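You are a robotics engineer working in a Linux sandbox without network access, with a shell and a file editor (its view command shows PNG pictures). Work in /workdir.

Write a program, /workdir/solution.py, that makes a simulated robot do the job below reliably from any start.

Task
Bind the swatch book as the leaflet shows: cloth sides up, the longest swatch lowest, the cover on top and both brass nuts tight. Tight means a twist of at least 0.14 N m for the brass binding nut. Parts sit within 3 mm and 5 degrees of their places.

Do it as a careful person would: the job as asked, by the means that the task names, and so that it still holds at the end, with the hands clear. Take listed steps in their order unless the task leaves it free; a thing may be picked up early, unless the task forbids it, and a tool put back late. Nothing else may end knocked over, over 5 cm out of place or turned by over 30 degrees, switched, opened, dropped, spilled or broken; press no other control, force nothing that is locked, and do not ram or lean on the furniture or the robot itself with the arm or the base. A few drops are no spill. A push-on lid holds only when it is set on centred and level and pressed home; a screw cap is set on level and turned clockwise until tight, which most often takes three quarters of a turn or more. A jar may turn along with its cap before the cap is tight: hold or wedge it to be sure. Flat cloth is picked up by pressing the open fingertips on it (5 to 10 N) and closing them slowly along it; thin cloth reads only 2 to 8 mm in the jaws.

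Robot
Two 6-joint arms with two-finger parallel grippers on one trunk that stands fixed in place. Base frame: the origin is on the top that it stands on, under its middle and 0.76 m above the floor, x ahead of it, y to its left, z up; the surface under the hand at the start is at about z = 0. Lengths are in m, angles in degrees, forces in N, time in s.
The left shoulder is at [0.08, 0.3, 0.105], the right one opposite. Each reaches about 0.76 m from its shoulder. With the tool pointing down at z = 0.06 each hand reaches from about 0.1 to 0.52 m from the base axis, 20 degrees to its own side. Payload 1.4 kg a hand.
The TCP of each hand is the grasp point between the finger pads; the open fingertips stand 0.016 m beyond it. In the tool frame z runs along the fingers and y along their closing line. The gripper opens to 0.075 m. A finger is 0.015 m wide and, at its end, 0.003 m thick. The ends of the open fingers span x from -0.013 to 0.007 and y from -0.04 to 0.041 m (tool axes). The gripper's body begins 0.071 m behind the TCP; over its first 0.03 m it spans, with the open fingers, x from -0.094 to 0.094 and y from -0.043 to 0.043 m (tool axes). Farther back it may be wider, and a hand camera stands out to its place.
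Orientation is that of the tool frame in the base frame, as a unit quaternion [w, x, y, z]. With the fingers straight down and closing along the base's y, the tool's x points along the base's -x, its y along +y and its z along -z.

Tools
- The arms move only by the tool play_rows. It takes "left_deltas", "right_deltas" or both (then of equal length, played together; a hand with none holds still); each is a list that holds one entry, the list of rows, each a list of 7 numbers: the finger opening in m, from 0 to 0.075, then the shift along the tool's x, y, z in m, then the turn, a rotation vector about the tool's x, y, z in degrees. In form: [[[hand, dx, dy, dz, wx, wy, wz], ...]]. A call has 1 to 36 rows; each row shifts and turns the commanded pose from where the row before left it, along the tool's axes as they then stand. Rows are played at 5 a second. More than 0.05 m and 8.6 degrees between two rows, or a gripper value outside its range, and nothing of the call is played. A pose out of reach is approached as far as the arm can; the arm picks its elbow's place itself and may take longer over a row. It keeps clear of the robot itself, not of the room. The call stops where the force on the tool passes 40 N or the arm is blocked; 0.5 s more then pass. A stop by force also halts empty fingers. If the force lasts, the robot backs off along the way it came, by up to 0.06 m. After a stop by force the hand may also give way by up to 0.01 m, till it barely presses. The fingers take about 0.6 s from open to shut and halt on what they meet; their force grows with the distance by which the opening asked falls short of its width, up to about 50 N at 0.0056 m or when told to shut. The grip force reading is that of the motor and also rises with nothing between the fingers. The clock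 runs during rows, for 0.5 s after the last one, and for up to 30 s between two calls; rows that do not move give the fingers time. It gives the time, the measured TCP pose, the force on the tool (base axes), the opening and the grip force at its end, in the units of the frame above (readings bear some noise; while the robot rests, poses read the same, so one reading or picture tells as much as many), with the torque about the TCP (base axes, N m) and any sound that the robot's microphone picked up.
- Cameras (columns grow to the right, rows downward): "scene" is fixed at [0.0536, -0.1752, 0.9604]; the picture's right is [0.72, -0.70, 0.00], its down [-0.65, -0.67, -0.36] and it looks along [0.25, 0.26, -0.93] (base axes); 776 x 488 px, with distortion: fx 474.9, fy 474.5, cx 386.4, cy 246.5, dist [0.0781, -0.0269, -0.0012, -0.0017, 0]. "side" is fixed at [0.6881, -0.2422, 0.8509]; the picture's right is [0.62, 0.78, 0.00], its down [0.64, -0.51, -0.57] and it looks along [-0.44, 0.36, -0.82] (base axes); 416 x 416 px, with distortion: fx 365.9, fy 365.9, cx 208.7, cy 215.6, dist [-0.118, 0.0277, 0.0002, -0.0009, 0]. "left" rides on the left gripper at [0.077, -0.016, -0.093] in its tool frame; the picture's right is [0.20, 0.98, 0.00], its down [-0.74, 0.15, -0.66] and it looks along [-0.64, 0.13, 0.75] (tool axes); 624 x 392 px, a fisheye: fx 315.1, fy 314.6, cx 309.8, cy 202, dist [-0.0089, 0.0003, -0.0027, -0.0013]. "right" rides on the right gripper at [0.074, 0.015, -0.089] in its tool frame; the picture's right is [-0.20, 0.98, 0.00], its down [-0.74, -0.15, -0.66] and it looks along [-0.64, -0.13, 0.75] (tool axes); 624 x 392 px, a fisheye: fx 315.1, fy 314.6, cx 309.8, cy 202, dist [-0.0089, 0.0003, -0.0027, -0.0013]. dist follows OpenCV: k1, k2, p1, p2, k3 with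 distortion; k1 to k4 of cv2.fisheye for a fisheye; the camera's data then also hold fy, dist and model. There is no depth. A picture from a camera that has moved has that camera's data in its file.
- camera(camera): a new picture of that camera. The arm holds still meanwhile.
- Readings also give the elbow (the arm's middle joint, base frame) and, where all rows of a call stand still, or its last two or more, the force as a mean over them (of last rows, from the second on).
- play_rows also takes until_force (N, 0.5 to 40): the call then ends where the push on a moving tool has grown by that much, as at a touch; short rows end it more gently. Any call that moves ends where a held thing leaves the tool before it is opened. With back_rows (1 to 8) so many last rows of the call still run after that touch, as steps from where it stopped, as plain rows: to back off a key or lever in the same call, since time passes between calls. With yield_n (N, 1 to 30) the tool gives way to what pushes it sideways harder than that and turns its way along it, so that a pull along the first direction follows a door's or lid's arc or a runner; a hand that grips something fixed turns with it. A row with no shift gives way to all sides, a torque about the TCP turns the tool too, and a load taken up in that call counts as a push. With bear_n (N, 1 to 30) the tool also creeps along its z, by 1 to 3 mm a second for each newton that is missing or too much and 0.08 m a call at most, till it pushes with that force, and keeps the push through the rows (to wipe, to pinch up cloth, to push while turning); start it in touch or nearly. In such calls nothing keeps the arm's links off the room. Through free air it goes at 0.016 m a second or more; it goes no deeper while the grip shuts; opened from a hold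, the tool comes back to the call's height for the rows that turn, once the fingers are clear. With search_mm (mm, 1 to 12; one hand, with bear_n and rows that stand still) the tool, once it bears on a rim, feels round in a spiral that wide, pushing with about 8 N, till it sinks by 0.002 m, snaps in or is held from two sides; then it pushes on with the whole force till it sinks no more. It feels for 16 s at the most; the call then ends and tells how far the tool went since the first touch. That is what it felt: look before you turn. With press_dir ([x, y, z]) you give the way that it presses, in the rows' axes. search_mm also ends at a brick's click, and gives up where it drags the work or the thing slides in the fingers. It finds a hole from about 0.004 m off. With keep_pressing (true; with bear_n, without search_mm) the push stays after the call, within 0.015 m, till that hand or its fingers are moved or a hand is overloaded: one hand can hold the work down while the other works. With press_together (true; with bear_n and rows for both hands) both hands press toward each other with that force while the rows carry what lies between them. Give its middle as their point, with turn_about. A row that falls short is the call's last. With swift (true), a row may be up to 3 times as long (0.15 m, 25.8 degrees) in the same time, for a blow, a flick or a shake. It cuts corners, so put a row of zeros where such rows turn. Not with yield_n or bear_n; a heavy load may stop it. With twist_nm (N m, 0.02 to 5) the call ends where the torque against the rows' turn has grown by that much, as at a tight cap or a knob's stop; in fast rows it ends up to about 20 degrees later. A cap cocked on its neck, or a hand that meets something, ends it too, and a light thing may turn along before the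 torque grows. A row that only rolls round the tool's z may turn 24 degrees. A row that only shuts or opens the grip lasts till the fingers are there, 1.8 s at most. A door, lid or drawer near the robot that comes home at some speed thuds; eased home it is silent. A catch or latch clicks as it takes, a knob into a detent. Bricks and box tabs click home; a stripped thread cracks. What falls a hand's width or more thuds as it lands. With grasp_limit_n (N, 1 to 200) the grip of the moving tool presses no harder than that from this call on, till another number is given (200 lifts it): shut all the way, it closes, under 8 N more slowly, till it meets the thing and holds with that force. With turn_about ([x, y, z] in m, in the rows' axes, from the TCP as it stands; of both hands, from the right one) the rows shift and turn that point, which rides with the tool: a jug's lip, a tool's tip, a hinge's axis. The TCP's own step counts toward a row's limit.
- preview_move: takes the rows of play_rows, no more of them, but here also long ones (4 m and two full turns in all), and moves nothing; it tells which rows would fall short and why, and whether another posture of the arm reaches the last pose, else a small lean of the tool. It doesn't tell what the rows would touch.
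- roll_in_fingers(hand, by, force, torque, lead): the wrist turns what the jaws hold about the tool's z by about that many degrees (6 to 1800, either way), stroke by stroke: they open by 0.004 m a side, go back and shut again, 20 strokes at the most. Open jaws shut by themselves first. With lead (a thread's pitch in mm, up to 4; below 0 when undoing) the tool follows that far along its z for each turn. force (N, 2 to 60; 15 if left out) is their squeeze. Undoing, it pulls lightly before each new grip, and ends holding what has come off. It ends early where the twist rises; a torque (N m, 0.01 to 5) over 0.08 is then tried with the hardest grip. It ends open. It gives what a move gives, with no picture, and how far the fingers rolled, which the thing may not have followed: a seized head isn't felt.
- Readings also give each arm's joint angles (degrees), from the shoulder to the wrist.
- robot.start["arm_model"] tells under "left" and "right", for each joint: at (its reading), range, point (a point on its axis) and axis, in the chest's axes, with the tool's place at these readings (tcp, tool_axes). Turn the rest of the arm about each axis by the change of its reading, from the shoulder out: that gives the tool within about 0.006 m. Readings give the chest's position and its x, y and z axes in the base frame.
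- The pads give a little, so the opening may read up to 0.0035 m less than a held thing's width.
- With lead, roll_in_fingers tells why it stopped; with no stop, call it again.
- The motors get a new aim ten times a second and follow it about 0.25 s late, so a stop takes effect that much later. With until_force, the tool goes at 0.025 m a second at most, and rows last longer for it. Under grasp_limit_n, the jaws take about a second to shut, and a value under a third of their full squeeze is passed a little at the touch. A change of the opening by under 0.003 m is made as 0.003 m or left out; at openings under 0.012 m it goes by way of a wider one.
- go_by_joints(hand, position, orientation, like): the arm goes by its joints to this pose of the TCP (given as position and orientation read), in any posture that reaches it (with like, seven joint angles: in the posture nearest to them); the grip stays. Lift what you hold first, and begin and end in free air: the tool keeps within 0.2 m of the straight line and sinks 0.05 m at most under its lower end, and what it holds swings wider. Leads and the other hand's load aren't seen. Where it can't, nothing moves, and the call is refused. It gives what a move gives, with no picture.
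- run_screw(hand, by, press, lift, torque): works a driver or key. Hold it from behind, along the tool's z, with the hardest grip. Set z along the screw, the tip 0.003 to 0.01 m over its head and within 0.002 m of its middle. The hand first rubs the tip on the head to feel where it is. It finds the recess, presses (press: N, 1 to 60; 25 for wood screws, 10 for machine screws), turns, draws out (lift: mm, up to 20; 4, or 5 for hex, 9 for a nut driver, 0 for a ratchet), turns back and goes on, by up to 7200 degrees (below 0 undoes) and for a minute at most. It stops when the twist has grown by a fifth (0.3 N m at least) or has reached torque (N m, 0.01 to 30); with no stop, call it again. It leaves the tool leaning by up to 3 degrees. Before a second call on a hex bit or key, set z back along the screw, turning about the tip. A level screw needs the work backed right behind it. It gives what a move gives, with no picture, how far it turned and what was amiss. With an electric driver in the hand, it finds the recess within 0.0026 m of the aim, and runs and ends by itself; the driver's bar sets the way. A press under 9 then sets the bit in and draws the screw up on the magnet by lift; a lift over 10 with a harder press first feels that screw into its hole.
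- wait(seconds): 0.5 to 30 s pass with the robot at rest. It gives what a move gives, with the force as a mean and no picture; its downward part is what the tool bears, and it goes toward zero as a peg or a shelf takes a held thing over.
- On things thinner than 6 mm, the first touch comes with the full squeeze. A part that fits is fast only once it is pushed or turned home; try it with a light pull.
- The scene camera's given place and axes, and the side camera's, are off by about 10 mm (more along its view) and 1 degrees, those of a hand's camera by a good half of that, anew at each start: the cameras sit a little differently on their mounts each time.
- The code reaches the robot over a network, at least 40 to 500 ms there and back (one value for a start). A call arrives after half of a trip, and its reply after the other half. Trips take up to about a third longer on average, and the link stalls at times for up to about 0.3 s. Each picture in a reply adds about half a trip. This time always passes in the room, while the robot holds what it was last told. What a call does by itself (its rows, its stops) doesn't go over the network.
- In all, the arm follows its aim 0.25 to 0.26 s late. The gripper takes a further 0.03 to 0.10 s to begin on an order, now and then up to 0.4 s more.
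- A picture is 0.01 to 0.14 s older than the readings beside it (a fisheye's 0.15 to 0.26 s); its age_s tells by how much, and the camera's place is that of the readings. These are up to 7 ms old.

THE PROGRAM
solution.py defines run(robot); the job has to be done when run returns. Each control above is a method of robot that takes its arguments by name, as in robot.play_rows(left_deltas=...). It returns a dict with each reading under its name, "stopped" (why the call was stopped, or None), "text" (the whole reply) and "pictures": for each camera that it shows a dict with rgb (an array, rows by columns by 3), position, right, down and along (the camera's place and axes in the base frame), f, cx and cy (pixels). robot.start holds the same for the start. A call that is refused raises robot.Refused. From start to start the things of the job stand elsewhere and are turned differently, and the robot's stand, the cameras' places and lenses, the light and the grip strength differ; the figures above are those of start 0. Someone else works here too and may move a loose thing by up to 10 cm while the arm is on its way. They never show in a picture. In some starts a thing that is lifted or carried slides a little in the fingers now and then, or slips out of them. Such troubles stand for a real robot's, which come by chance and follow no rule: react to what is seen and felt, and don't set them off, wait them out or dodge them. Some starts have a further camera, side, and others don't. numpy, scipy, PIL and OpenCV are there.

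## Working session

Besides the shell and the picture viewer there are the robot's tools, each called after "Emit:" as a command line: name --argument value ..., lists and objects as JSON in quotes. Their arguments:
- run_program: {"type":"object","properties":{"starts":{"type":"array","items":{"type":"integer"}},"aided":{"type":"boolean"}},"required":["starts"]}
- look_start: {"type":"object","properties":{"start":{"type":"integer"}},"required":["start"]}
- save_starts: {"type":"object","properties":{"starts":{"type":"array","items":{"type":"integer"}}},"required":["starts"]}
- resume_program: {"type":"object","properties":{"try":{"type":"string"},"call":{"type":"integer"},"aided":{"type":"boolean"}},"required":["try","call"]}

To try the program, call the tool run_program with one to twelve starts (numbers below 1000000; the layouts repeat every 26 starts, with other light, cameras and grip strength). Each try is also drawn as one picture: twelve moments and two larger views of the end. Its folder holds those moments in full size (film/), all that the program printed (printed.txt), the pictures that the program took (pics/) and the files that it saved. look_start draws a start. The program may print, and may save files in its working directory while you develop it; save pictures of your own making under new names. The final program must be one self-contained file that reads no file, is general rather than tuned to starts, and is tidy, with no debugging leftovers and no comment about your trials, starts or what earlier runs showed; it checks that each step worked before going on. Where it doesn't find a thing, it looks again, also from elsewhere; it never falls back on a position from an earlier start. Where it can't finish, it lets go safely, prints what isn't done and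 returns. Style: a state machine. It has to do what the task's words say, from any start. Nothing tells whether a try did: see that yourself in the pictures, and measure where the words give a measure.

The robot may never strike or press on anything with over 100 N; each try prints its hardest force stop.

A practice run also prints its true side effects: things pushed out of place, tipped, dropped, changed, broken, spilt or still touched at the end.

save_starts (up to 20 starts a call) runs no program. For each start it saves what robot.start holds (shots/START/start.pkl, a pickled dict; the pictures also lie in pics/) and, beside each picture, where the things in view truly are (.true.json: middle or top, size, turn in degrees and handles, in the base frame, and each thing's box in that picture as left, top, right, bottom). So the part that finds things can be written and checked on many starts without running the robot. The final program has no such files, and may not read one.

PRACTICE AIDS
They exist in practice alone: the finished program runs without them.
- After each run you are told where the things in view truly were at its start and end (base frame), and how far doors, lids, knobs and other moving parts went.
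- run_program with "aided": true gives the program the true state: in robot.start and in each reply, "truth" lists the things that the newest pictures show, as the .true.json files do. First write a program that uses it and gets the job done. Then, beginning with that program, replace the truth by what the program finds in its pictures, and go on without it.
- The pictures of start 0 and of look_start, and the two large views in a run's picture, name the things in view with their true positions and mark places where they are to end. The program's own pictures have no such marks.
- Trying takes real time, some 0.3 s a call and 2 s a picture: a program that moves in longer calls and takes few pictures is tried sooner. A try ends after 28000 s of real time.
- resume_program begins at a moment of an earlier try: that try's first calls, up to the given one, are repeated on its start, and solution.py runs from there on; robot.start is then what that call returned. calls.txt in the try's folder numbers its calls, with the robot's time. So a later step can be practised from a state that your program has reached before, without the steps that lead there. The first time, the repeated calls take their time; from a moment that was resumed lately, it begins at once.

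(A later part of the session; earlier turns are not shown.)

```bash
cd /workdir; tail -qn1 /tmp/mk/*.txt | cut -c1-200; awk 'length>120' src/*.py | head; wc -l src/*.py; tail -n 60 runs/030_start178/log.txt | cut -c1-200
```

```text
END 752.1999999999996 408 0 {'own': (0.089, 164), 'trunk': (0.088, 164), 'other': (0.136, 175)}
END 672.9999999999999 364 0 {'own': (0.143, 164), 'trunk': (0.143, 142), 'other': (0.124, 142)}
END 677.4 383 0 {'own': (0.092, 164), 'trunk': (0.09, 142), 'other': (0.087, 142)}
END 716.5999999999997 404 0 {'own': (0.115, 164), 'trunk': (0.164, 175), 'other': (0.136, 175)}
END 784.3999999999999 450 0 {'own': (0.08, 164), 'trunk': (0.119, 120), 'other': (0.136, 175)}
END 747.9999999999994 404 0 {'own': (0.115, 164), 'trunk': (0.088, 120), 'other': (0.136, 175)}
END 718.9999999999998 397 0 {'own': (0.093, 164), 'trunk': (0.115, 142), 'other': (0.15, 142)}
END 715.1999999999999 396 0 {'own': (0.093, 164), 'trunk': (0.118, 164), 'other': (0.136, 175)}
END 700.9999999999997 388 0 {'own': (0.115, 164), 'trunk': (0.112, 164), 'other': (0.137, 175)}
END 709.1999999999996 399 0 {'own': (0.099, 164), 'trunk': (0.111, 164), 'other': (0.115, 142)}
END 742.5999999999993 421 0 {'own': (0.077, 164), 'trunk': (0.122, 142), 'other': (0.137, 175)}
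END 669.2 364 0 {'own': (0.144, 164), 'trunk': (0.115, 142), 'other': (0.105, 142)}
END 717.1999999999999 399 0 {'own': (0.085, 164), 'trunk': (0.119, 164), 'other': (0.118, 142)}
END 805.799999999999 442 0 {'own': (0.114, 142), 'trunk': (0.112, 164), 'other': (0.136, 175)}
END 737.9999999999998 399 0 {'own': (0.08, 164), 'trunk': (0.116, 120), 'other': (0.135, 175)}
END 746.1999999999997 402 0 {'own': (0.121, 142), 'trunk': (0.126, 120), 'other': (0.136, 175)}
END 679.8 385 0 {'own': (0.096, 164), 'trunk': (0.105, 142), 'other': (0.104, 142)}
END 693.1999999999999 386 0 {'own': (0.085, 164), 'trunk': (0.082, 142), 'other': (0.112, 142)}
END 739.9999999999997 402 0 {'own': (0.094, 164), 'trunk': (0.121, 120), 'other': (0.136, 175)}
END 734.3999999999997 417 0 {'own': (0.099, 164), 'trunk': (0.112, 164), 'other': (0.135, 175)}
END 695.9999999999997 389 0 {'own': (0.08, 164), 'trunk': (0.111, 164), 'other': (0.136, 175)}
END 721.5999999999997 395 0 {'own': (0.101, 164), 'trunk': (0.108, 164), 'other': (0.136, 175)}
END 694.3999999999997 377 0 {'own': (0.088, 164), 'trunk': (0.165, 175), 'other': (0.136, 175)}
END 795.7999999999994 471 0 {'own': (0.109, 164), 'trunk': (0.138, 142), 'other': (0.135, 175)}
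END 722.9999999999997 392 0 {'own': (0.092, 164), 'trunk': (0.112, 164), 'other': (0.135, 175)}
END 708.5999999999997 387 0 {'own': (0.09, 164), 'trunk': (0.1, 164), 'other': (0.136, 175)}
  230 src/a_head.py
  160 src/b_picture.py
  181 src/c_find.py
  380 src/d_arm.py
  149 src/e_parts.py
  683 src/f_binder.py
 1783 total
   0.0 #235 approach [6] right
    seen 109@(210,109,10,-95) 86@(434,16,20,-109)
    measure (208.5 91.1 7.1 yaw -95.1 tilt -4.4 0.3) spine:18/18 near:31/31 far:31/31 hole 0:8/20 hole 1:6/20 end:12/14 TRUE(206 95 5 yaw -95 tilt 5)
    plan left (209.9 108.6 9.1 yaw -95.1 tilt -4.4 0.3) S 0  over 0
 520.9 #239 slide_clear [6] left
 537.6 #243 choose [6] left
    plan left (160.9 118.3 4.0 yaw -95.1 tilt 0.0 0.0) S 0  over 0
 537.6 #244 approach [6] left
    seen 108@(201,111,8,-95) 85@(403,27,18,-110)
 540.6 #246 choose [6] left
    plan left (201.0 110.6 7.7 yaw -95.0 tilt 1.8 0.7) S 0  over 0
 540.6 #247 approach [6] left
    seen 109@(202,110,6,-95) 86@(436,18,20,-110)
    measure (199.9 93.1 3.0 yaw -94.7 tilt 0.0 0.0) spine:17/18 near:31/31 far:31/31 hole 0:15/20 hole 1:15/20 end:10/14 TRUE(197 97 2 yaw -95 tilt 0)
    plan left (201.3 110.6 5.0 yaw -94.7 tilt 0.0 0.0) S 0  over 0
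 545.2 #250 slide_clear [6] left
 561.2 #254 choose [6] left
    plan left (152.3 120.3 4.0 yaw -94.7 tilt 0.0 0.0) S 0  over 0
 561.2 #255 approach [6] left
    seen 108@(171,113,7,-95)
    measure (169.2 95.1 3.0 yaw -95.2 tilt 0.0 0.0) spine:17/18 near:31/31 far:31/31 hole 0:11/20 hole 1:14/20 end:12/14 TRUE(167 99 2 yaw -95 tilt 0)
    plan left (170.7 112.6 5.0 yaw -95.2 tilt 0.0 0.0) S 0  over 0
 564.2 #258 grasp [6] left
    measure (168.9 92.4 2.5 yaw -95.1 tilt 0.0 0.0) spine:17/18 near:31/31 far:31/31 hole 0:18/20 hole 1:19/20 end:6/14 TRUE(167 99 2 yaw -95 tilt 0)
    settled [-0.4 0.1 -3.9 | 0.0 -0.2 0.1] trim [ 0.08  0.25  0.02 -0.53 -0.06  0.15]
 579.2 #265 line_up [6] left
    held  [0.2 -0.0 -3.0 | 0.2 -0.1 0.0] at [0.5 -115.2 43.4 | -0.6 0.0 -5.5] spine:18/18 near:13/13 far:24/24 hole 0:18/20 hole 1:20/20 end:12/14 op 54.2 TRUE(165 96 78 yaw -95 tilt 0)
    held  [0.2 -0.0 -3.1 | 0.4 -0.1 0.0] at [14.3 41.4 38.6 | -0.0 0.2 0.2] spine:18/18 near:13/13 far:24/24 hole 0:17/20 hole 1:19/20 end:11/14 op 54.2 TRUE(323 81 75 yaw -90 tilt 0)
    book (282.6 109.8 0.0 yaw -89.9 tilt 0.0 0.0) back [-0.7 1.0 0.0 | 0.0 0.0 0.4] | post 0:30/32 post 1:26/32 BACK(281 60 yaw -90)
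 585.0 #269 thread [6] left
    held  [-0.1 -0.3 -2.4 | 0.4 0.3 0.2] at [0.8 1.3 25.1 | 0.1 0.3 0.2] spine:18/18 near:13/13 far:24/24 hole 0:18/20 hole 1:20/20 end:14/14 op 54.2 TRUE(283 96 61 yaw -90 tilt 0)
    book (282.6 109.8 0.0 yaw -89.9 tilt 0.0 0.0) back [-0.8 1.0 0.0 | 0.0 0.0 0.4] | post 0:0/0 post 1:0/0 BACK(281 60 yaw -90)
    settled [-0.1 -0.8 0.6 | 0.1 0.0 0.1] trim [ 0.04 -0.27 -0.27  0.07 -0.1   0.16]
    held  [0.2 -0.0 -3.0 | 0.4 -0.2 0.0] at [0.3 0.7 15.5 | 0.1 -0.7 -0.3] spine:18/18 near:13/13 far:24/24 hole 0:16/20 hole 1:12/20 end:14/14 op 54.2 TRUE(282 96 53 yaw -90 tilt 0)
 597.9 #277 lay_down [6] left
 602.7 #280 inspect [6] left
    book (282.8 109.8 0.0 yaw -89.9 tilt 0.0 0.0) back [-1.7 1.9 0.0 | 0.0 0.0 0.4] | post 0:29/32 post 1:32/32 BACK(281 60 yaw -90)
    flat True spine:18/18 near:31/31 far:31/31 hole 0:14/20 hole 1:14/20 end:11/14 [-0.6 0.0 -0.1 | -0.0 -0.0 0.6] TRUE(281 97 37 yaw -89 tilt 0)
    DONE the swatch of 109 mm
 605.4 #282 finish [7] left
END 615.4 285 previews 8 todo 4
```

```bash
cd /workdir; cat src/a_head.py src/b_picture.py
```

```text
"""Bind the canvas swatch book: swatches, longest first, then the cover and the two nuts."""
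from contextlib import suppress
from dataclasses import dataclass, replace
from functools import partial
from itertools import chain, islice, product
from operator import attrgetter, itemgetter

import cv2
import numpy as np
from scipy.spatial.transform import Rotation

MM = 0.001
DEG = np.pi / 180


# --------------------------------------------------------------------------------------------
# Poses are 4 x 4 matrices. A twist is a rotation vector followed by a shift.
# --------------------------------------------------------------------------------------------

def pose(axes=None, origin=(0, 0, 0)):
    result = np.eye(4)
    if axes is not None:
        result[:3, :3] = axes
    result[:3, 3] = origin
    return result


def twist(vector):
    return pose(cv2.Rodrigues(np.array(vector[:3], float))[0], vector[3:])


def untwist(frame):
    return np.r_[Rotation.from_matrix(frame[:3, :3]).as_rotvec(), frame[:3, 3]]


def shift(x=0.0, y=0.0, z=0.0):
    return pose(None, (x, y, z))


def turn(x=0.0, y=0.0, z=0.0):
    return twist((x, y, z, 0, 0, 0))


def inverse(frame):
    return pose(frame[:3, :3].T, -frame[:3, :3].T @ frame[:3, 3])


def carry(frame, points):
    return np.asarray(points, float) @ frame[:3, :3].T + frame[:3, 3]


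def flat(x, y, z, yaw):
    return shift(x, y, z) @ turn(z=yaw)


def yaw_of(frame):
    return np.arctan2(frame[1, 0], frame[0, 0])


def tilt_of(frame):
    return np.arccos(np.clip(frame[2, 2], -1, 1))


def levelled(frame, z):
    return flat(frame[0, 3], frame[1, 3], z, yaw_of(frame))


def apart(one, other):
    return np.linalg.norm((one - other)[:2, 3])


def angle_between(one, other):
    return np.arccos(np.clip((np.sum(one[:3, :3] * other[:3, :3]) - 1) / 2, -1, 1))


def unit(vector):
    return vector / np.linalg.norm(vector)


def wrapped(angle):
    return (angle + np.pi) % (2 * np.pi) - np.pi


def adjoint(frame):
    """The matrix that takes a twist from the frame's own axes to its parent's."""
    axes, origin = frame[:3, :3], frame[:3, 3]
    return np.block([[axes, np.zeros((3, 3))], [np.cross(origin, axes.T).T, axes]])


def spread(tilt, yaw, across, height):
    """The covariance of a twist with these standard deviations."""
    return np.diag(np.square([tilt, tilt, yaw, across, across, height]))


def blend(start, end, share):
    step = untwist(inverse(start) @ end)
    return start @ twist(step * share)


# --------------------------------------------------------------------------------------------
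# The kit. A plate's frame lies in its top face, midway between its holes, with x to its free
# end. The jig's frame lies on the table, midway between its posts, with x along the book.
# --------------------------------------------------------------------------------------------

LENGTHS = [length * MM for length in (175, 164, 153, 142, 131, 120, 109, 98, 87)]
WIDTH, THICKNESS, LABEL = 55 * MM, 4 * MM, 9.5 * MM
HOLES, HOLE_RADIUS, SPINE = (-24 * MM, 24 * MM), 3.5 * MM, -37 * MM
EDGES = "near", "far", "spine", "end"
POST_TOP, POST_RADIUS, BACK_TOP, REST_TOP = 57 * MM, 2.8 * MM, 11 * MM, 13 * MM
NUT_RADIUS, NUT_HEIGHT, NUT_HEAD, NUT_BORE = 10.4 * MM, 14 * MM, 9 * MM, 3.1 * MM
THREAD_PITCH, THREAD_TURNS = 1 * MM, 5.6
JIG_MIDDLE = 53.25 * MM
BENCH = (0.0, 0.62), (-0.38, 0.64)
LEAFLET_FOOT, LEAFLET_LEAN, LEAFLET_END = 0.53, 0.5, (0.235, 0.27)

FINGER_EDGES = np.array([[4.23, 0.25, 17.18], [-7.57, -0.34, 14.56], [-55.45, 2.44, -39.83],
                         [5.78, 2.55, 16.25], [5.87, 7.42, -11.16], [6.0, 21.48, -45.13]]) * MM
FINGERTIP, WIDE_OPEN, TRAVEL, SHOULDER_ROOM = 16 * MM, 75 * MM, 100 * MM, 95 * MM
HAND = np.array(list(product((-0.094, 0.094), (-0.043, 0.043), (-0.071, -0.12))))
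WRIST, WRIST_BULGE = np.array([(0, 0, -0.165), (0, 0, -0.24)]), np.array([[0.125], [0.09]])
DOWNWARD, PADS, LEVEL = pose(np.diag([-1.0, 1.0, -1.0])), shift(z=10 * MM), np.eye(3)[:2]
ROUGHLY = spread(3 * DEG, 3 * DEG, 0.02, 0.015)
NEAR, FAR = 0.28, 0.6


# --------------------------------------------------------------------------------------------
# Outlines: what a camera at `eye` sees of a thing, as named runs of points with tangents.
# --------------------------------------------------------------------------------------------

def stack_top(layers):
    return BACK_TOP + layers * THICKNESS


def line(start, end, count, margin=2 * MM):
    start, end = np.array(start, float), np.array(end, float)
    length = np.linalg.norm(end - start)
    along = (end - start) / length
    steps = np.linspace(margin, length - margin, count)[:, None]
    return np.hstack([start + steps * along, np.tile(along, (count, 1))])


def arc(centre, radius, count, middle=0.0, span=2 * np.pi):
    angle = middle + ((np.arange(count) + 0.5) / count - 0.5) * span
    cos, sin, zero = np.cos(angle), np.sin(angle), np.zeros(count)
    return np.c_[np.array(centre) + radius * np.c_[cos, sin, zero], -sin, cos, zero]


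def cylinder_sides(x, radius, low, high, eye, count):
    away = np.arctan2(-eye[1], x - eye[0])
    touch = np.pi / 2 + np.arcsin(min(1.0, radius / max(np.hypot(eye[1], x - eye[0]), MM)))
    feet = [(x + radius * np.cos(angle), radius * np.sin(angle)) for angle in (away - touch, away + touch)]
    return np.vstack([line((*foot, low), (*foot, high), count, MM) for foot in feet]), away


def plate_outline(length, eye, with_end=True):
    end, half = SPINE + length, WIDTH / 2
    count = round(length / (3.5 * MM))
    runs = {"spine": line((SPINE, half, 0), (SPINE, -half, 0), 18),
            "near": line((SPINE, -half, 0), (end, -half, 0), count),
            "far": line((end, half, 0), (SPINE, half, 0), count),
            "hole 0": arc((HOLES[0], 0, 0), HOLE_RADIUS, 20),
            "hole 1": arc((HOLES[1], 0, 0), HOLE_RADIUS, 20)}
    if with_end:
        runs["end"] = line((end, -half, 0), (end, half, 0), 14)
    return runs


def cover_outline(eye):
    """The cover's sides are as dark as its top, so of those that face the eye the lower edge shows."""
    runs = plate_outline(LENGTHS[-1], eye)
    for run in (runs[name] for name in EDGES):
        run[:, 2] -= THICKNESS * (np.cross(eye - run[0, :3], run[0, 3:])[2] > 0)
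    return runs


def jig_outline(eye):
    inner, rails, board = np.array([[91.15, 29.6, 10.1], [103.2, 39.95, 10.1], [104.9, 43.0, 5.5]]) * MM
    middle = np.array([JIG_MIDDLE, 0, 0])
    runs = {"inner": [], "outer": []}
    for axis, count in ((0, 16), (1, 40)):
        for sign in (1, -1):
            out = sign * (eye - middle)[axis]
            outermost = max((rails, board, board * (1, 1, 0)),
                            key=lambda edge: (edge[axis] - out) / (eye[2] - edge[2]))
            for name, edge in (("inner", inner), ("outer", outermost)):
                ends = np.tile(edge, (2, 1))
                ends[:, axis] *= sign
                ends[0, 1 - axis] *= -1
                runs[name].append(line(*(ends + middle), count, 4 * MM))
    return {name: np.vstack(parts) for name, parts in runs.items()}


def posts_outline(layers, indices, eye):
    """Against the dark cover the bright posts look thicker."""
    runs, glare = {}, 0.3 * MM * (layers == len(LENGTHS))
    for index in indices:
        sides, away = cylinder_sides(HOLES[index], POST_RADIUS + glare, stack_top(layers), POST_TOP - 3 * MM, eye, 12)
        tip = arc((HOLES[index], 0, POST_TOP), 2.05 * MM + glare, 8, away, 2.4)
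        runs[f"post {index}"] = np.vstack([sides, tip])
    return runs


def nut_outline(eye):
    """The nut's frame lies in its top face."""
    sides, away = cylinder_sides(0, NUT_RADIUS, -NUT_HEAD, 0, eye, 4)
    return {"rim": arc((0, 0, 0), NUT_RADIUS, 48), "bore": arc((0, 0, 0), NUT_BORE, 20),
            "wall": np.vstack([sides, arc((0, 0, -NUT_HEAD), NUT_RADIUS, 14, away + np.pi, 110 * DEG)])}


def finger_outline(opening, eye):
    corner = FINGER_EDGES + (0, opening / 2, 0)
    run = np.vstack([line(corner[0], corner[1], 6, 1.5 * MM), line(corner[1], corner[2], 20, 3 * MM),
                     line(corner[3], corner[4], 12, 1.5 * MM), line(corner[4], corner[5], 20, 3 * MM),
                     line(corner[0], corner[3], 2, 0.5 * MM)])
    return {"one": run, "other": run * (1, -1, 1, 1, -1, 1)}


def box_edges(x_range, y_range, z_range):
    """Points along the top and bottom rims of a box."""
    corners = [(x_range[0], y_range[0]), (x_range[1], y_range[0]), (x_range[1], y_range[1]), (x_range[0], y_range[1])]
    return np.vstack([line((*corners[i - 1], z), (*corners[i], z), 12, 0)[:, :3] for i in range(4) for z in z_range])


def patch(x_range, half_width):
    """Points that cover a level rectangle."""
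    xs, ys = (np.linspace(low, high, int((high - low) / (8 * MM)) + 2)
              for low, high in (x_range, (-half_width, half_width)))
    return np.array([(x, y, 0) for x in xs for y in ys])


# --------------------------------------------------------------------------------------------
# Pictures, and fitting outlines to their edges
# --------------------------------------------------------------------------------------------

def camera_pose(data):
    axes = np.array([data["right"], data["down"], data["along"]]).T
    return pose(Rotation.from_matrix(axes).as_matrix(), data["position"])


@dataclass
class Fit:
    """An outline laid on a picture."""
    in_camera: np.ndarray
    information: np.ndarray
    matched: dict
    visible: dict
    score: float

    def share(self, *names):
        names = names or self.matched
        return sum(self.matched[name] for name in names) / max(1, sum(self.visible[name] for name in names))

    def count(self, *names):
        return sum(self.matched[name] for name in names or self.matched)

    def drawn_to(self, expected, doubt, size_doubt):
        """The pose, moved along the line of sight toward an expected one: size tells distance only roughly."""
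        sight = np.r_[0, 0, 0, self.in_camera[:3, 3] @ self.in_camera[:3, :3]]
        pull = np.linalg.solve(doubt, sight)
        share = pull @ untwist(inverse(expected) @ self.in_camera) / (pull @ sight + size_doubt ** -2)
        return self.in_camera @ twist(-share * sight)


class Picture:
    def __init__(self, data, eye=None):
        self.data = data
        self.eye = camera_pose(data) if eye is None else eye
        colour = cv2.cvtColor(data["rgb"].astype(np.float32) / 255, cv2.COLOR_RGB2Lab)
        self.lab = cv2.GaussianBlur(colour, (0, 0), 0.6)
        self.lens = np.zeros(colour.shape[:2], np.uint8)
        self.lens[2:-2, 2:-2] = 1
        if data.get("model") == "fisheye":
            rows, columns = np.indices(self.lens.shape)
            self.lens[np.hypot(columns - data["cx"], rows - data["cy"]) > 0.98 * data["f"]] = 0
        self.clear = self.lens.copy()

    def project(self, points):
        """Pixels of points that are given in the camera's frame."""
        x, y, z = np.moveaxis(points, -1, 0)
        k = np.r_[self.data.get("dist", ()), np.zeros(5)]
        if self.data.get("model") == "fisheye":
            radius = np.hypot(x, y) + 1e-12
            angle = np.minimum(np.arctan2(radius, z), 1.5)
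            scale = angle * np.polyval([k[3], k[2], k[1], k[0], 1], angle ** 2) / radius
            u, v = x * scale, y * scale
        else:
            x, y = (np.clip(value / np.maximum(z, 1e-6), -1.2, 1.2) for value in (x, y))
            square = x * x + y * y
            scale = np.polyval([k[4], k[1], k[0], 1], square)
            u = x * scale + 2 * k[2] * x * y + k[3] * (square + 2 * x * x)
            v = y * scale + k[2] * (square + 2 * y * y) + 2 * k[3] * x * y
        return np.stack([self.data["f"] * u + self.data["cx"],
                         self.data.get("fy", self.data["f"]) * v + self.data["cy"]], -1)

    def reach(self, in_camera, length):
        """How many pixels this length spans at a thing's place."""
        return max(3.0, self.data["f"] * length / np.linalg.norm(in_camera[:3, 3]))

    @staticmethod
    def sample(image, pixels, method=cv2.INTER_LINEAR):
        grid = np.asarray(pixels, np.float32)
        values = cv2.remap(image, grid.reshape(len(grid), -1, 2), None, method)
        return values.reshape(grid.shape[:-1] + image.shape[2:])

    def without(self, *bodies, mask=None):
        """The mask of usable pixels, less these convex bodies (points in the camera's frame)."""
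        mask = (self.clear if mask is None else mask).copy()
        for body in bodies:
            hull = cv2.convexHull(self.project(body).round().astype(np.int32))
            cv2.fillConvexPoly(mask, hull, 0)
            cv2.polylines(mask, [hull], True, 0, 5)
        return mask

    def directions(self, points, tangents):
        pixels = self.project(points)
        along = self.project(points + 1e-4 * tangents) - pixels
        along /= np.linalg.norm(along, axis=-1, keepdims=True) + 1e-12
        return pixels, along, np.stack([-along[..., 1], along[..., 0]], -1)

    def nearest_edges(self, points, tangents, reach, mask):
        """For each outline point, the best colour edge within `reach` pixels across the outline."""
        pixels, along, across = self.directions(points, tangents)
        steps = np.arange(-reach - 1, reach + 1.01, 0.5)
        grid = pixels[:, None] + steps[None, :, None] * across[:, None]
        profile = sum(self.sample(self.lab, grid + side * along[:, None], cv2.INTER_CUBIC) for side in (-1, 0, 1)) / 3
        slope = np.linalg.norm(profile[:, 2:] - profile[:, :-2], axis=2)
        steps, before, here, after = steps[2:-2], slope[:, :-2], slope[:, 1:-1], slope[:, 2:]
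        usable = self.sample(mask, grid[:, 2:-2], cv2.INTER_NEAREST) > 0
        peaks = usable & (here >= before) & (here >= after) & (here > 1.5)
        score = peaks * np.sqrt(here) * np.exp(-0.5 * (steps / (0.8 * reach)) ** 2)
        best = (np.arange(len(points)), score.argmax(1))
        bend = before[best] - 2 * here[best] + after[best] - 1e-6
        offset = steps[best[1]] + 0.25 * (before[best] - after[best]) / bend
        visible = usable[:, len(steps) // 2]
        return pixels + offset[:, None] * across, across, visible & (score[best] > 0), visible, here[best]

    def fit(self, outline, guess, doubt, reach=6, mask=None, start=None):
        """Refine a thing's pose in the camera's frame; `doubt` is the guess's covariance."""
        mask = self.clear if mask is None else mask
        prior = np.linalg.inv(doubt)
        found = guess if start is None else start
        for width in [wide for wide in (14, 10, 8, 6, 5, 4, 3, 3) if wide <= reach] + [2, 2, 2]:
            runs = outline(inverse(found)[:3, 3])
            points, tangents = np.hsplit(np.vstack(list(runs.values())), 2)
            edges, across, met, visible, strength = self.nearest_edges(
                carry(found, points), tangents @ found[:3, :3].T, width, mask)
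            trust = met * strength ** 2 / (strength ** 2 + 9) / (0.5 * width) ** 2
            for _ in range(3):
                seen = carry(found, points)
                pixels = self.project(seen)
                error = np.sum((pixels - edges) * across, 1)
                pull = np.stack([np.sum((self.project(seen + 1e-6 * axis) - pixels) * across, 1) / 1e-6
                                 for axis in found[:3, :3].T], 1)
                jacobian = np.hstack([np.cross(points, pull), pull])
                weight = trust / (1 + (error / (0.25 * width)) ** 2)
                information = jacobian.T @ (jacobian * weight[:, None])
                gradient = jacobian.T @ (weight * error) + prior @ untwist(inverse(guess) @ found)
                found = found @ twist(-np.linalg.solve(information + prior, gradient))
        names = np.repeat(list(runs), [len(run) for run in runs.values()])
        close = met & (np.abs(error) < 0.8)
        return Fit(found, information, {name: int(close[names == name].sum()) for name in runs},
                   {name: int(visible[names == name].sum()) for name in runs},
                   np.sum(close * strength / (strength + 8)))

    def best_fit(self, outline, guess, doubt, reach, starts, mask=None):
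        return max((self.fit(outline, guess, doubt, reach, mask, start) for start in starts), key=attrgetter("score"))

    def polished(self, fit, outline, jolts):
        """The fit, jolted out of each lock on neighbouring edges for as long as that improves it."""
        while True:
            reach = self.reach(fit.in_camera, 3 * MM)
            better = self.best_fit(outline, fit.in_camera, ROUGHLY, reach, [fit.in_camera @ jolt for jolt in jolts])
            if better.score < fit.score + 1:
                return fit
            fit = better

    def best_shift(self, outline, guess, axes, extent, step, mask=None):
        """The guess, moved over a grid along two of its axes to where edges support it best."""
        mask = self.clear if mask is None else mask
        points, tangents = np.hsplit(np.vstack(list(outline(inverse(guess)[:3, 3]).values())), 2)
        steps = np.arange(-extent, extent + step / 2, step)
        offsets = np.stack(np.meshgrid(steps, steps), -1).reshape(-1, 2) @ np.asarray(axes)
        pixels, _, across = self.directions(carry(guess, points + offsets[:, None]), tangents @ guess[:3, :3].T)
        soft = cv2.GaussianBlur(self.lab, (0, 0), 1.0)
        one_side, other_side = (self.sample(soft, pixels + side * across) for side in (1.5, -1.5))
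        contrast = np.linalg.norm(one_side - other_side, axis=2)
        support = np.where(self.sample(mask, pixels, cv2.INTER_NEAREST) > 0, contrast / (contrast + 8), 0.2)
        return guess @ shift(*offsets[support.sum(1).argmax()])
```

```bash
cd /workdir; cat src/c_find.py src/e_parts.py
```

```text
# --------------------------------------------------------------------------------------------
# Finding things anywhere on the bench
# --------------------------------------------------------------------------------------------

class LevelView:
    """A picture spread out on a level plane, as maps of edge strength for twelve directions."""
    CELL, DIRECTIONS, MARGIN, UNSEEN = 2 * MM, 12, 90, 0.15

    def __init__(self, picture, height):
        self.height = height
        xs, ys = (np.arange(low, high, self.CELL / 2) for low, high in BENCH)
        grid = np.stack(np.broadcast_arrays(xs[:, None], ys[None, :], height), -1)
        pixels = picture.project(carry(inverse(picture.eye), grid))
        lab = cv2.pyrDown(picture.sample(picture.lab, pixels))
        clear = picture.sample(picture.clear, pixels, cv2.INTER_NEAREST)[::2, ::2]
        clear = cv2.erode(np.ascontiguousarray(clear), np.ones((5, 5), np.uint8))
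        left, top, self.columns, self.rows = cv2.boundingRect(clear)
        self.corner = np.array([xs[2 * top], ys[2 * left]])
        window = np.s_[top:top + self.rows, left:left + self.columns]
        by_x, by_y = (slope[window] for slope in np.gradient(lab, axis=(0, 1)))
        angles = np.arange(self.DIRECTIONS) * np.pi / self.DIRECTIONS
        slopes = [np.linalg.norm(by_y * np.cos(angle) - by_x * np.sin(angle), axis=2) for angle in angles]
        self.maps = []
        for index, across in enumerate(slopes):
            edge = np.maximum(across - slopes[index - self.DIRECTIONS // 2], 0)
            edge = np.where(clear[window] > 0, edge / (edge + 2.5), self.UNSEEN)
            self.maps.append(np.pad(edge.astype(np.float32), self.MARGIN, constant_values=self.UNSEEN))

    def support(self, run, yaw):
        """For each cell, the mean edge strength along a run that is laid there with this yaw."""
        axes = turn(z=yaw)[:2, :2].T
        cells = (run[:, :2] @ axes / self.CELL).round().astype(int) + self.MARGIN
        directions = ((np.arctan2(run[:, 4], run[:, 3]) + yaw) * self.DIRECTIONS / np.pi).round().astype(int)
        total = np.zeros((self.rows, self.columns), np.float32)
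        for (row, column), direction in zip(cells, directions % self.DIRECTIONS):
            total += self.maps[direction][row:row + self.rows, column:column + self.columns]
        return total / len(run)

    def search(self, runs, yaws, count):
        """The poses at which all runs of an outline are best supported, the best first."""
        if not self.rows:
            return []
        best, best_yaw = np.zeros((2, self.rows, self.columns), np.float32)
        for yaw in yaws:
            score = np.prod([self.support(run, yaw) for run in runs], axis=0)
            best_yaw[score > best] = yaw
            best = np.maximum(best, score)
        best **= 1 / len(runs)
        peaks = np.argwhere((best >= cv2.dilate(best, np.ones((9, 9), np.uint8))) & (best > 1.8 * self.UNSEEN))
        peaks = sorted(map(tuple, peaks), key=lambda peak: -best[peak])[:count]
        return [flat(*(self.corner + self.CELL * np.array(peak)), self.height, float(best_yaw[peak])) for peak in peaks]


class Face:
    """The top face of a thing, straightened out of a picture. Its coordinates are millimetres."""

    def __init__(self, picture, in_camera, x_range=(-45, 165), y_range=(-26, 27)):
        self.x, self.y = np.meshgrid(np.arange(*x_range), np.arange(*y_range))
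        pixels = picture.project(carry(in_camera, np.stack([self.x, self.y, 0 * self.x], -1) * MM))
        self.lab = cv2.GaussianBlur(picture.sample(picture.lab, pixels), (0, 0), 0.8)
        self.usable = picture.sample(picture.clear, pixels, cv2.INTER_NEAREST) > 0
        self.colour = np.median(self.lab[np.hypot(self.x, self.y) < 12], axis=0)

    def difference(self, region):
        """How far each sample's colour is from the colour of this region."""
        return np.linalg.norm(self.lab - np.median(self.lab[region], axis=0), axis=2)

    def unevenness(self, region):
        """How far this region's colours stray from one colour, or else from a smooth shading."""
        x, y, colours = self.x[region], self.y[region], self.lab[region]
        terms = np.c_[np.ones(len(x)), x, y, x * x, x * y, y * y]
        shading = terms @ np.linalg.lstsq(terms, colours, rcond=None)[0]
        return min(np.percentile(np.linalg.norm(colours - smooth, axis=1), 80)
                   for smooth in (np.median(colours, axis=0), shading))

    def has_hole(self, x):
        distance = np.hypot(self.x - x / MM, self.y) * MM
        ring = (distance > HOLE_RADIUS + 2.5 * MM) & (distance < HOLE_RADIUS + 5.5 * MM)
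        difference = self.difference(ring)
        return difference[distance < 0.7 * HOLE_RADIUS].max() > 1.75 * np.percentile(difference[ring], 75) + 1

    def cloth_end(self, low, high):
        """Where the cloth's colour stops in two lanes beside the middle line; NaN if that is hidden."""
        lanes = (np.abs(self.y[:, 0]) >= low) & (np.abs(self.y[:, 0]) < high)
        usable = self.usable[lanes, 1:] & self.usable[lanes, :-1]
        steps = (np.diff(self.lab[lanes], axis=1) * usable[..., None]).sum(0) / (usable.sum(0)[:, None] + 1e-6)
        shade = unit(self.colour + (16, 0, 0))
        steps -= 0.4 * np.outer(steps @ shade, shade)  # a shadow only scales the colour
        for index in np.flatnonzero(self.x[0, 4:-9] > 40):
            if usable[:, index + 7].mean() < 0.3:
                break
            change, shading = steps[index:index + 8].sum(0), steps[index - 8:index].sum(0)
            if min(np.linalg.norm(change), np.linalg.norm(change - shading)) > 7.5:
                sharpest = np.linalg.norm(steps[index + 3:index + 12], axis=1).argmax()
                return (self.x[0, index + 3 + sharpest] + 0.5) * MM
        return np.nan

    def length(self):
        """From where the cloth ends or the label begins; the black cover has no label, and its side adds to it."""
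        end, label = self.cloth_end(19, 24) - SPINE, self.cloth_end(0, 13) - SPINE
        length = np.fmin(end, label + LABEL)
        if self.colour[0] < 55 and np.hypot(*self.colour[1:]) < 12:
            return min(end, LENGTHS[-1]) if abs(end - label) < 3 * MM and end < LENGTHS[-2] else length
        return length if length > LENGTHS[-1] + 5 * MM else np.nan


@dataclass(eq=False)
class Spot:
    """A sight of a loose part. A nut's length is 0, that of a plate with a hidden end NaN."""
    length: float
    frame: np.ndarray
    distance: float

    def mismatch(self, part):
        if np.isnan(self.length):
            return 10 * MM if part.length else np.inf
        error = abs(self.length - part.length)
        return error if error < (5.5 * MM if self.distance < NEAR else 14 * MM) else np.inf

    def footprint(self):
        if self.length == 0:
            return carry(self.frame, Nut.footprint)
        return carry(self.frame, patch((SPINE, SPINE + np.fmin(self.length, LENGTHS[0])), WIDTH / 2))


def find_jig(picture):
    """The best fit of the jig, with the book's back in it, or None."""
    def outline(eye):
        return jig_outline(eye) | posts_outline(0, (0, 1), eye)

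    from_above = jig_outline(np.array([JIG_MIDDLE, 0, 1]))
    runs = [run[::2] for name in ("inner", "outer") for run in np.split(from_above[name], (32, 72))]
    middle, fits = shift(JIG_MIDDLE, 0, BACK_TOP), []
    for height in (-0.012, 0.009, 0.03):
        for frame, yaw in product(LevelView(picture, height).search(runs, np.arange(0, 180, 3) * DEG, 2), (0, np.pi)):
            guess = inverse(picture.eye) @ frame @ flat(JIG_MIDDLE, 0, 0, yaw) @ inverse(middle)
            fits.append(picture.fit(outline, guess, ROUGHLY, picture.reach(guess, 3 * MM)))
    steps = np.diag([4 * DEG, 3 * DEG, 2 * DEG, 6 * MM, 3 * MM, 6 * MM])
    jolts = [middle @ twist(step) @ inverse(middle) for step in (*steps, *-steps)]
    fits = [picture.polished(fit, outline, jolts) for fit in sorted(fits, key=attrgetter("score"))[-3:]]
    fits = [fit for fit in fits if min(fit.share("inner"), fit.share("outer")) > 0.65 and fit.count() > 150
            and max(fit.count("post 0"), fit.count("post 1")) > 24]
    return max(fits, key=attrgetter("score"), default=None)


def find_plates(picture, height):
    hole_end = partial(plate_outline, LENGTHS[-1], with_end=False)
    runs = [run[::2] for run in hole_end(None).values()]
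    for frame in LevelView(picture, height).search(runs, np.arange(0, 360, 3) * DEG, 14):
        guess = inverse(picture.eye) @ frame
        fit = picture.fit(hole_end, guess, ROUGHLY, picture.reach(guess, 3 * MM))
        face = Face(picture, fit.in_camera)
        cloth = (np.abs(face.x) < 33) & (face.y > -12) & (face.y < 23)
        shares = fit.share("near"), fit.share("far"), max(fit.share("spine"), fit.share("hole 0", "hole 1"))
        if min(shares) > 0.3 and np.mean(shares) > 0.62 and face.unevenness(cloth) < 14:
            length = face.length()
            holes_needed = 1 if abs(length - LENGTHS[-1]) < 3 * MM else 2
            if sum(face.has_hole(x) for x in HOLES) >= holes_needed:
                if length > LENGTHS[-1] and np.linalg.norm(guess[:3, 3]) < NEAR:
                    sides = partial(plate_outline, length, with_end=False)
                    fit = picture.fit(sides, fit.in_camera, ROUGHLY, 3)
                    length = Face(picture, fit.in_camera).length()
                middle = carry(fit.in_camera, (SPINE + np.fmin(length, LENGTHS[0]) / 2, 0, 0))
                yield Spot(length, picture.eye @ fit.in_camera, np.linalg.norm(middle))


def find_nuts(picture, height):
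    rim, bore = arc((0, 0, 0), NUT_RADIUS, 24), arc((0, 0, 0), NUT_BORE, 8)
    for frame in LevelView(picture, height).search([*np.split(rim, 3), bore], [0], 8):
        guess = inverse(picture.eye) @ frame
        fit = picture.fit(nut_outline, guess, ROUGHLY, picture.reach(guess, 2 * MM))
        face = Face(picture, fit.in_camera, (-17, 18), (-17, 18))
        radius = np.hypot(face.x, face.y)
        top, around = (radius > 4.5) & (radius < 9), (radius > 13) & (radius < 16)
        lightness = face.lab[..., 0]
        if (fit.share("rim") > 0.84 and fit.share("bore") > 0.3
                and lightness[radius < 2].min() < np.percentile(lightness[top], 25) - 4
                and np.percentile(face.difference(top)[around], 30) > 22):
            yield Spot(0.0, picture.eye @ fit.in_camera, np.linalg.norm(fit.in_camera[:3, 3]))


# --------------------------------------------------------------------------------------------
# The parts, and how the hand takes them. A grip is the tool's pose in the part's frame.
# --------------------------------------------------------------------------------------------

def pinch(x, depth, yaw, pitch):
    """The grip that has the fingertips this deep below the part's top face."""
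    return flat(x, 0, -depth, yaw) @ DOWNWARD @ turn(y=pitch) @ shift(z=-FINGERTIP)


def fingertip_height(tool):
    return carry(tool, FINGER_EDGES[:2])[:, 2].min()


class Room:
    """A map of how far each place on the bench is from the nearest of some points."""
    CELL = 3 * MM

    def __init__(self, points):
        self.map = np.ones([int((high - low) / self.CELL) for low, high in BENCH], np.uint8)
        self.map[self.cells(points)] = 0
        self.map = cv2.distanceTransform(self.map, cv2.DIST_L2, 5) * self.CELL

    def cells(self, points):
        return tuple(np.clip((points[..., axis] - low) / self.CELL, 0, self.map.shape[axis] - 1).astype(int)
                     for axis, (low, _) in enumerate(BENCH))

    def around(self, points):
        return self.map[self.cells(points)].min(-1)


class Plate:
    """A swatch or the cover; `layer` counts up from the book's back."""
    width, height, gap, squeeze, size_doubt = WIDTH, THICKNESS, WIDE_OPEN, 25, 0.002
    levels, level_doubt = (THICKNESS, REST_TOP + THICKNESS), 4.5 * MM
    posts, bores, sink = (0, 1), HOLES, 3.2 * MM
    find = staticmethod(find_plates)

    def __init__(self, layer):
        self.length, is_cover = LENGTHS[layer], layer == len(LENGTHS) - 1
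        self.name = "the cover" if is_cover else f"the swatch of {self.length / MM:.0f} mm"
        self.middle = SPINE + self.length / 2
        self.seat = shift(z=stack_top(layer + 1))
        self.outline = cover_outline if is_cover else partial(plate_outline, self.length)
        self.body = box_edges((SPINE, SPINE + self.length), (-WIDTH / 2, WIDTH / 2), (-THICKNESS, 0))
        self.footprint = patch((SPINE, SPINE + self.length), WIDTH / 2 + 12 * MM)

    def grips(self, frame, room):
        """Across the plate, from either end, with their costs: the best reach between the rest's rails."""
        deep = min(THICKNESS + 3 * MM, (frame @ shift(self.middle))[2, 3] + 0.5 * MM)
        for offset, pitch, yaw in product((0, -0.03, 0.03, -0.05, 0.05), (0, -8, 8, -15, 15, -21, 21), (0, np.pi)):
            if abs(offset) < self.length / 2 - 0.012:
                depth = THICKNESS if abs(offset) == 0.03 else deep
                for roll in (0, -6, 6) if depth > THICKNESS + 2 * MM else (0,):
                    grip = turn(x=roll * DEG) @ pinch(self.middle + offset, depth, yaw, pitch * DEG)
                    yield frame, grip, abs(pitch) + 18 * bool(offset) - 20 * abs(offset) + 100 * bool(roll)

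    def shows(self, fit):
        is_distinct = max(fit.share("near", "far"), fit.share("hole 0", "hole 1")) > 0.7
        return fit.count(*EDGES) > 35 and fit.share(*EDGES) > (0.7 if is_distinct else 0.77)


class Nut:
    """A binding nut, for the post with this index."""
    length, width, height, gap, squeeze, size_doubt = 0.0, 2 * NUT_RADIUS, NUT_HEIGHT, 40 * MM, 200, 0.025
    turning_gap, light_squeeze, ample_twist, least_twist = 35 * MM, 15, 0.22, 0.16
    levels, level_doubt = (stack_top(len(LENGTHS)) + NUT_HEIGHT, NUT_HEIGHT), 9 * MM
    middle, depth, bores, sink = 0.0, 10.5 * MM, (0.0,), 2.4 * MM
    find, outline = staticmethod(find_nuts), staticmethod(nut_outline)
    body = np.vstack([arc((0, 0, z), NUT_RADIUS, 16)[:, :3] for z in (-NUT_HEIGHT, 0)])
    footprint, turning_grip = patch((-NUT_RADIUS, NUT_RADIUS), NUT_RADIUS), pinch(0, depth, 0, 0)

    def __init__(self, post):
        self.name = ("the first nut", "the second nut")[post]
        self.posts = (post,)
        self.seat = shift(HOLES[post], 0, stack_top(len(LENGTHS)) + NUT_HEIGHT)

    def grips(self, frame, room):
        """From all sides, with their costs: the best keep the fingers off other things."""
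        fingers = np.array(list(product((-8 * MM, 4 * MM, 16 * MM), (-25 * MM, 25 * MM), [0])))
        for yaw in np.arange(0, 360, 15) * DEG:
            turned = flat(*frame[:3, 3], yaw)
            cramped = max(0.0, 15 * MM - room.around(carry(turned, fingers)))
            for pitch in (0, -10, 10, -20, 20, -30, 30):
                yield turned, pinch(0, self.depth, 0, pitch * DEG), abs(pitch) + 4 * cramped / MM + 3 * abs(np.cos(yaw))

    def stroke(self, arm, frame):
        """The yaws through which this arm can turn the nut with upright fingers."""
        yaws = sweep(arm, frame, inverse(self.turning_grip))
        if len(yaws) < 4:
            raise Setback("the arm cannot turn it")
        return yaws

    def shows(self, fit):
        return fit.share("rim") > 0.5 and fit.share("rim", "bore") > 0.55 and fit.count() > 35


def view_of(arm, part, frame, grip):
    """The tool's pose, drawn back from a grip and kept off the arm's base, at which its camera sees the whole part."""
    back = np.sign(grip[0, 0]) * max(0.0, part.length / 2 - 0.04)
    off_middle = (grip @ shift(z=FINGERTIP))[0, 3] - part.middle
    view = frame @ shift(back - off_middle) @ grip @ shift(z=-0.07)
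    outward = arm.outward(view)
    return shift(*outward * max(0.0, 0.14 / np.linalg.norm(outward) - 1)) @ view


def stretch(arm, tool):
    """How far a pose lies beyond the arm's easy reach."""
    return max(0.0, np.linalg.norm(arm.outward(tool)) - 0.45)


def centred(held):
    """The hold as it is once the fingers have squared the part up and pushed it to their middle."""
    across = held[:3, 1] * np.sign(held[1, 1])
    squared = PADS @ turn(*np.cross(across, (0, 1, 0))) @ inverse(PADS) @ held
    return shift(y=-squared[1, 3]) @ squared


def upright(held, most):
    """The hold as it would be if the part had swung no farther than this between the pads."""
    swing = np.arctan2(-held[0, 2], -held[2, 2])
    return PADS @ turn(y=np.clip(swing, -most, most) - swing) @ inverse(PADS) @ held


def sweep(arm, axis, held):
    """The yaws, clockwise, through which this arm can turn a nut on an axis without letting go."""
    middle = np.arctan2(*arm.outward(axis)[1::-1])
    yaws = middle + np.arange(104, -105, -8) * DEG
    good = np.r_[0, [arm.reaches(flat(*axis[:3, 3], yaw) @ inverse(held)) for yaw in yaws], 0]
    first, last = max(np.flatnonzero(np.diff(good)).reshape(-1, 2), key=np.ptp, default=(0, 0))
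    return yaws[first:last]


@dataclass
class Plan:
    """How to take a part: directly to its posts, or else to a stopover on the bench, for another grip."""
    arm: Arm
    frame: np.ndarray
    grip: np.ndarray
    direct: bool = True

    @property
    def tool(self):
        return self.frame @ self.grip

    def is_like(self, other):
        return (self.arm is other.arm and apart(self.frame, other.frame) < 0.045
                and angle_between(self.tool, other.tool) < 35 * DEG)
```

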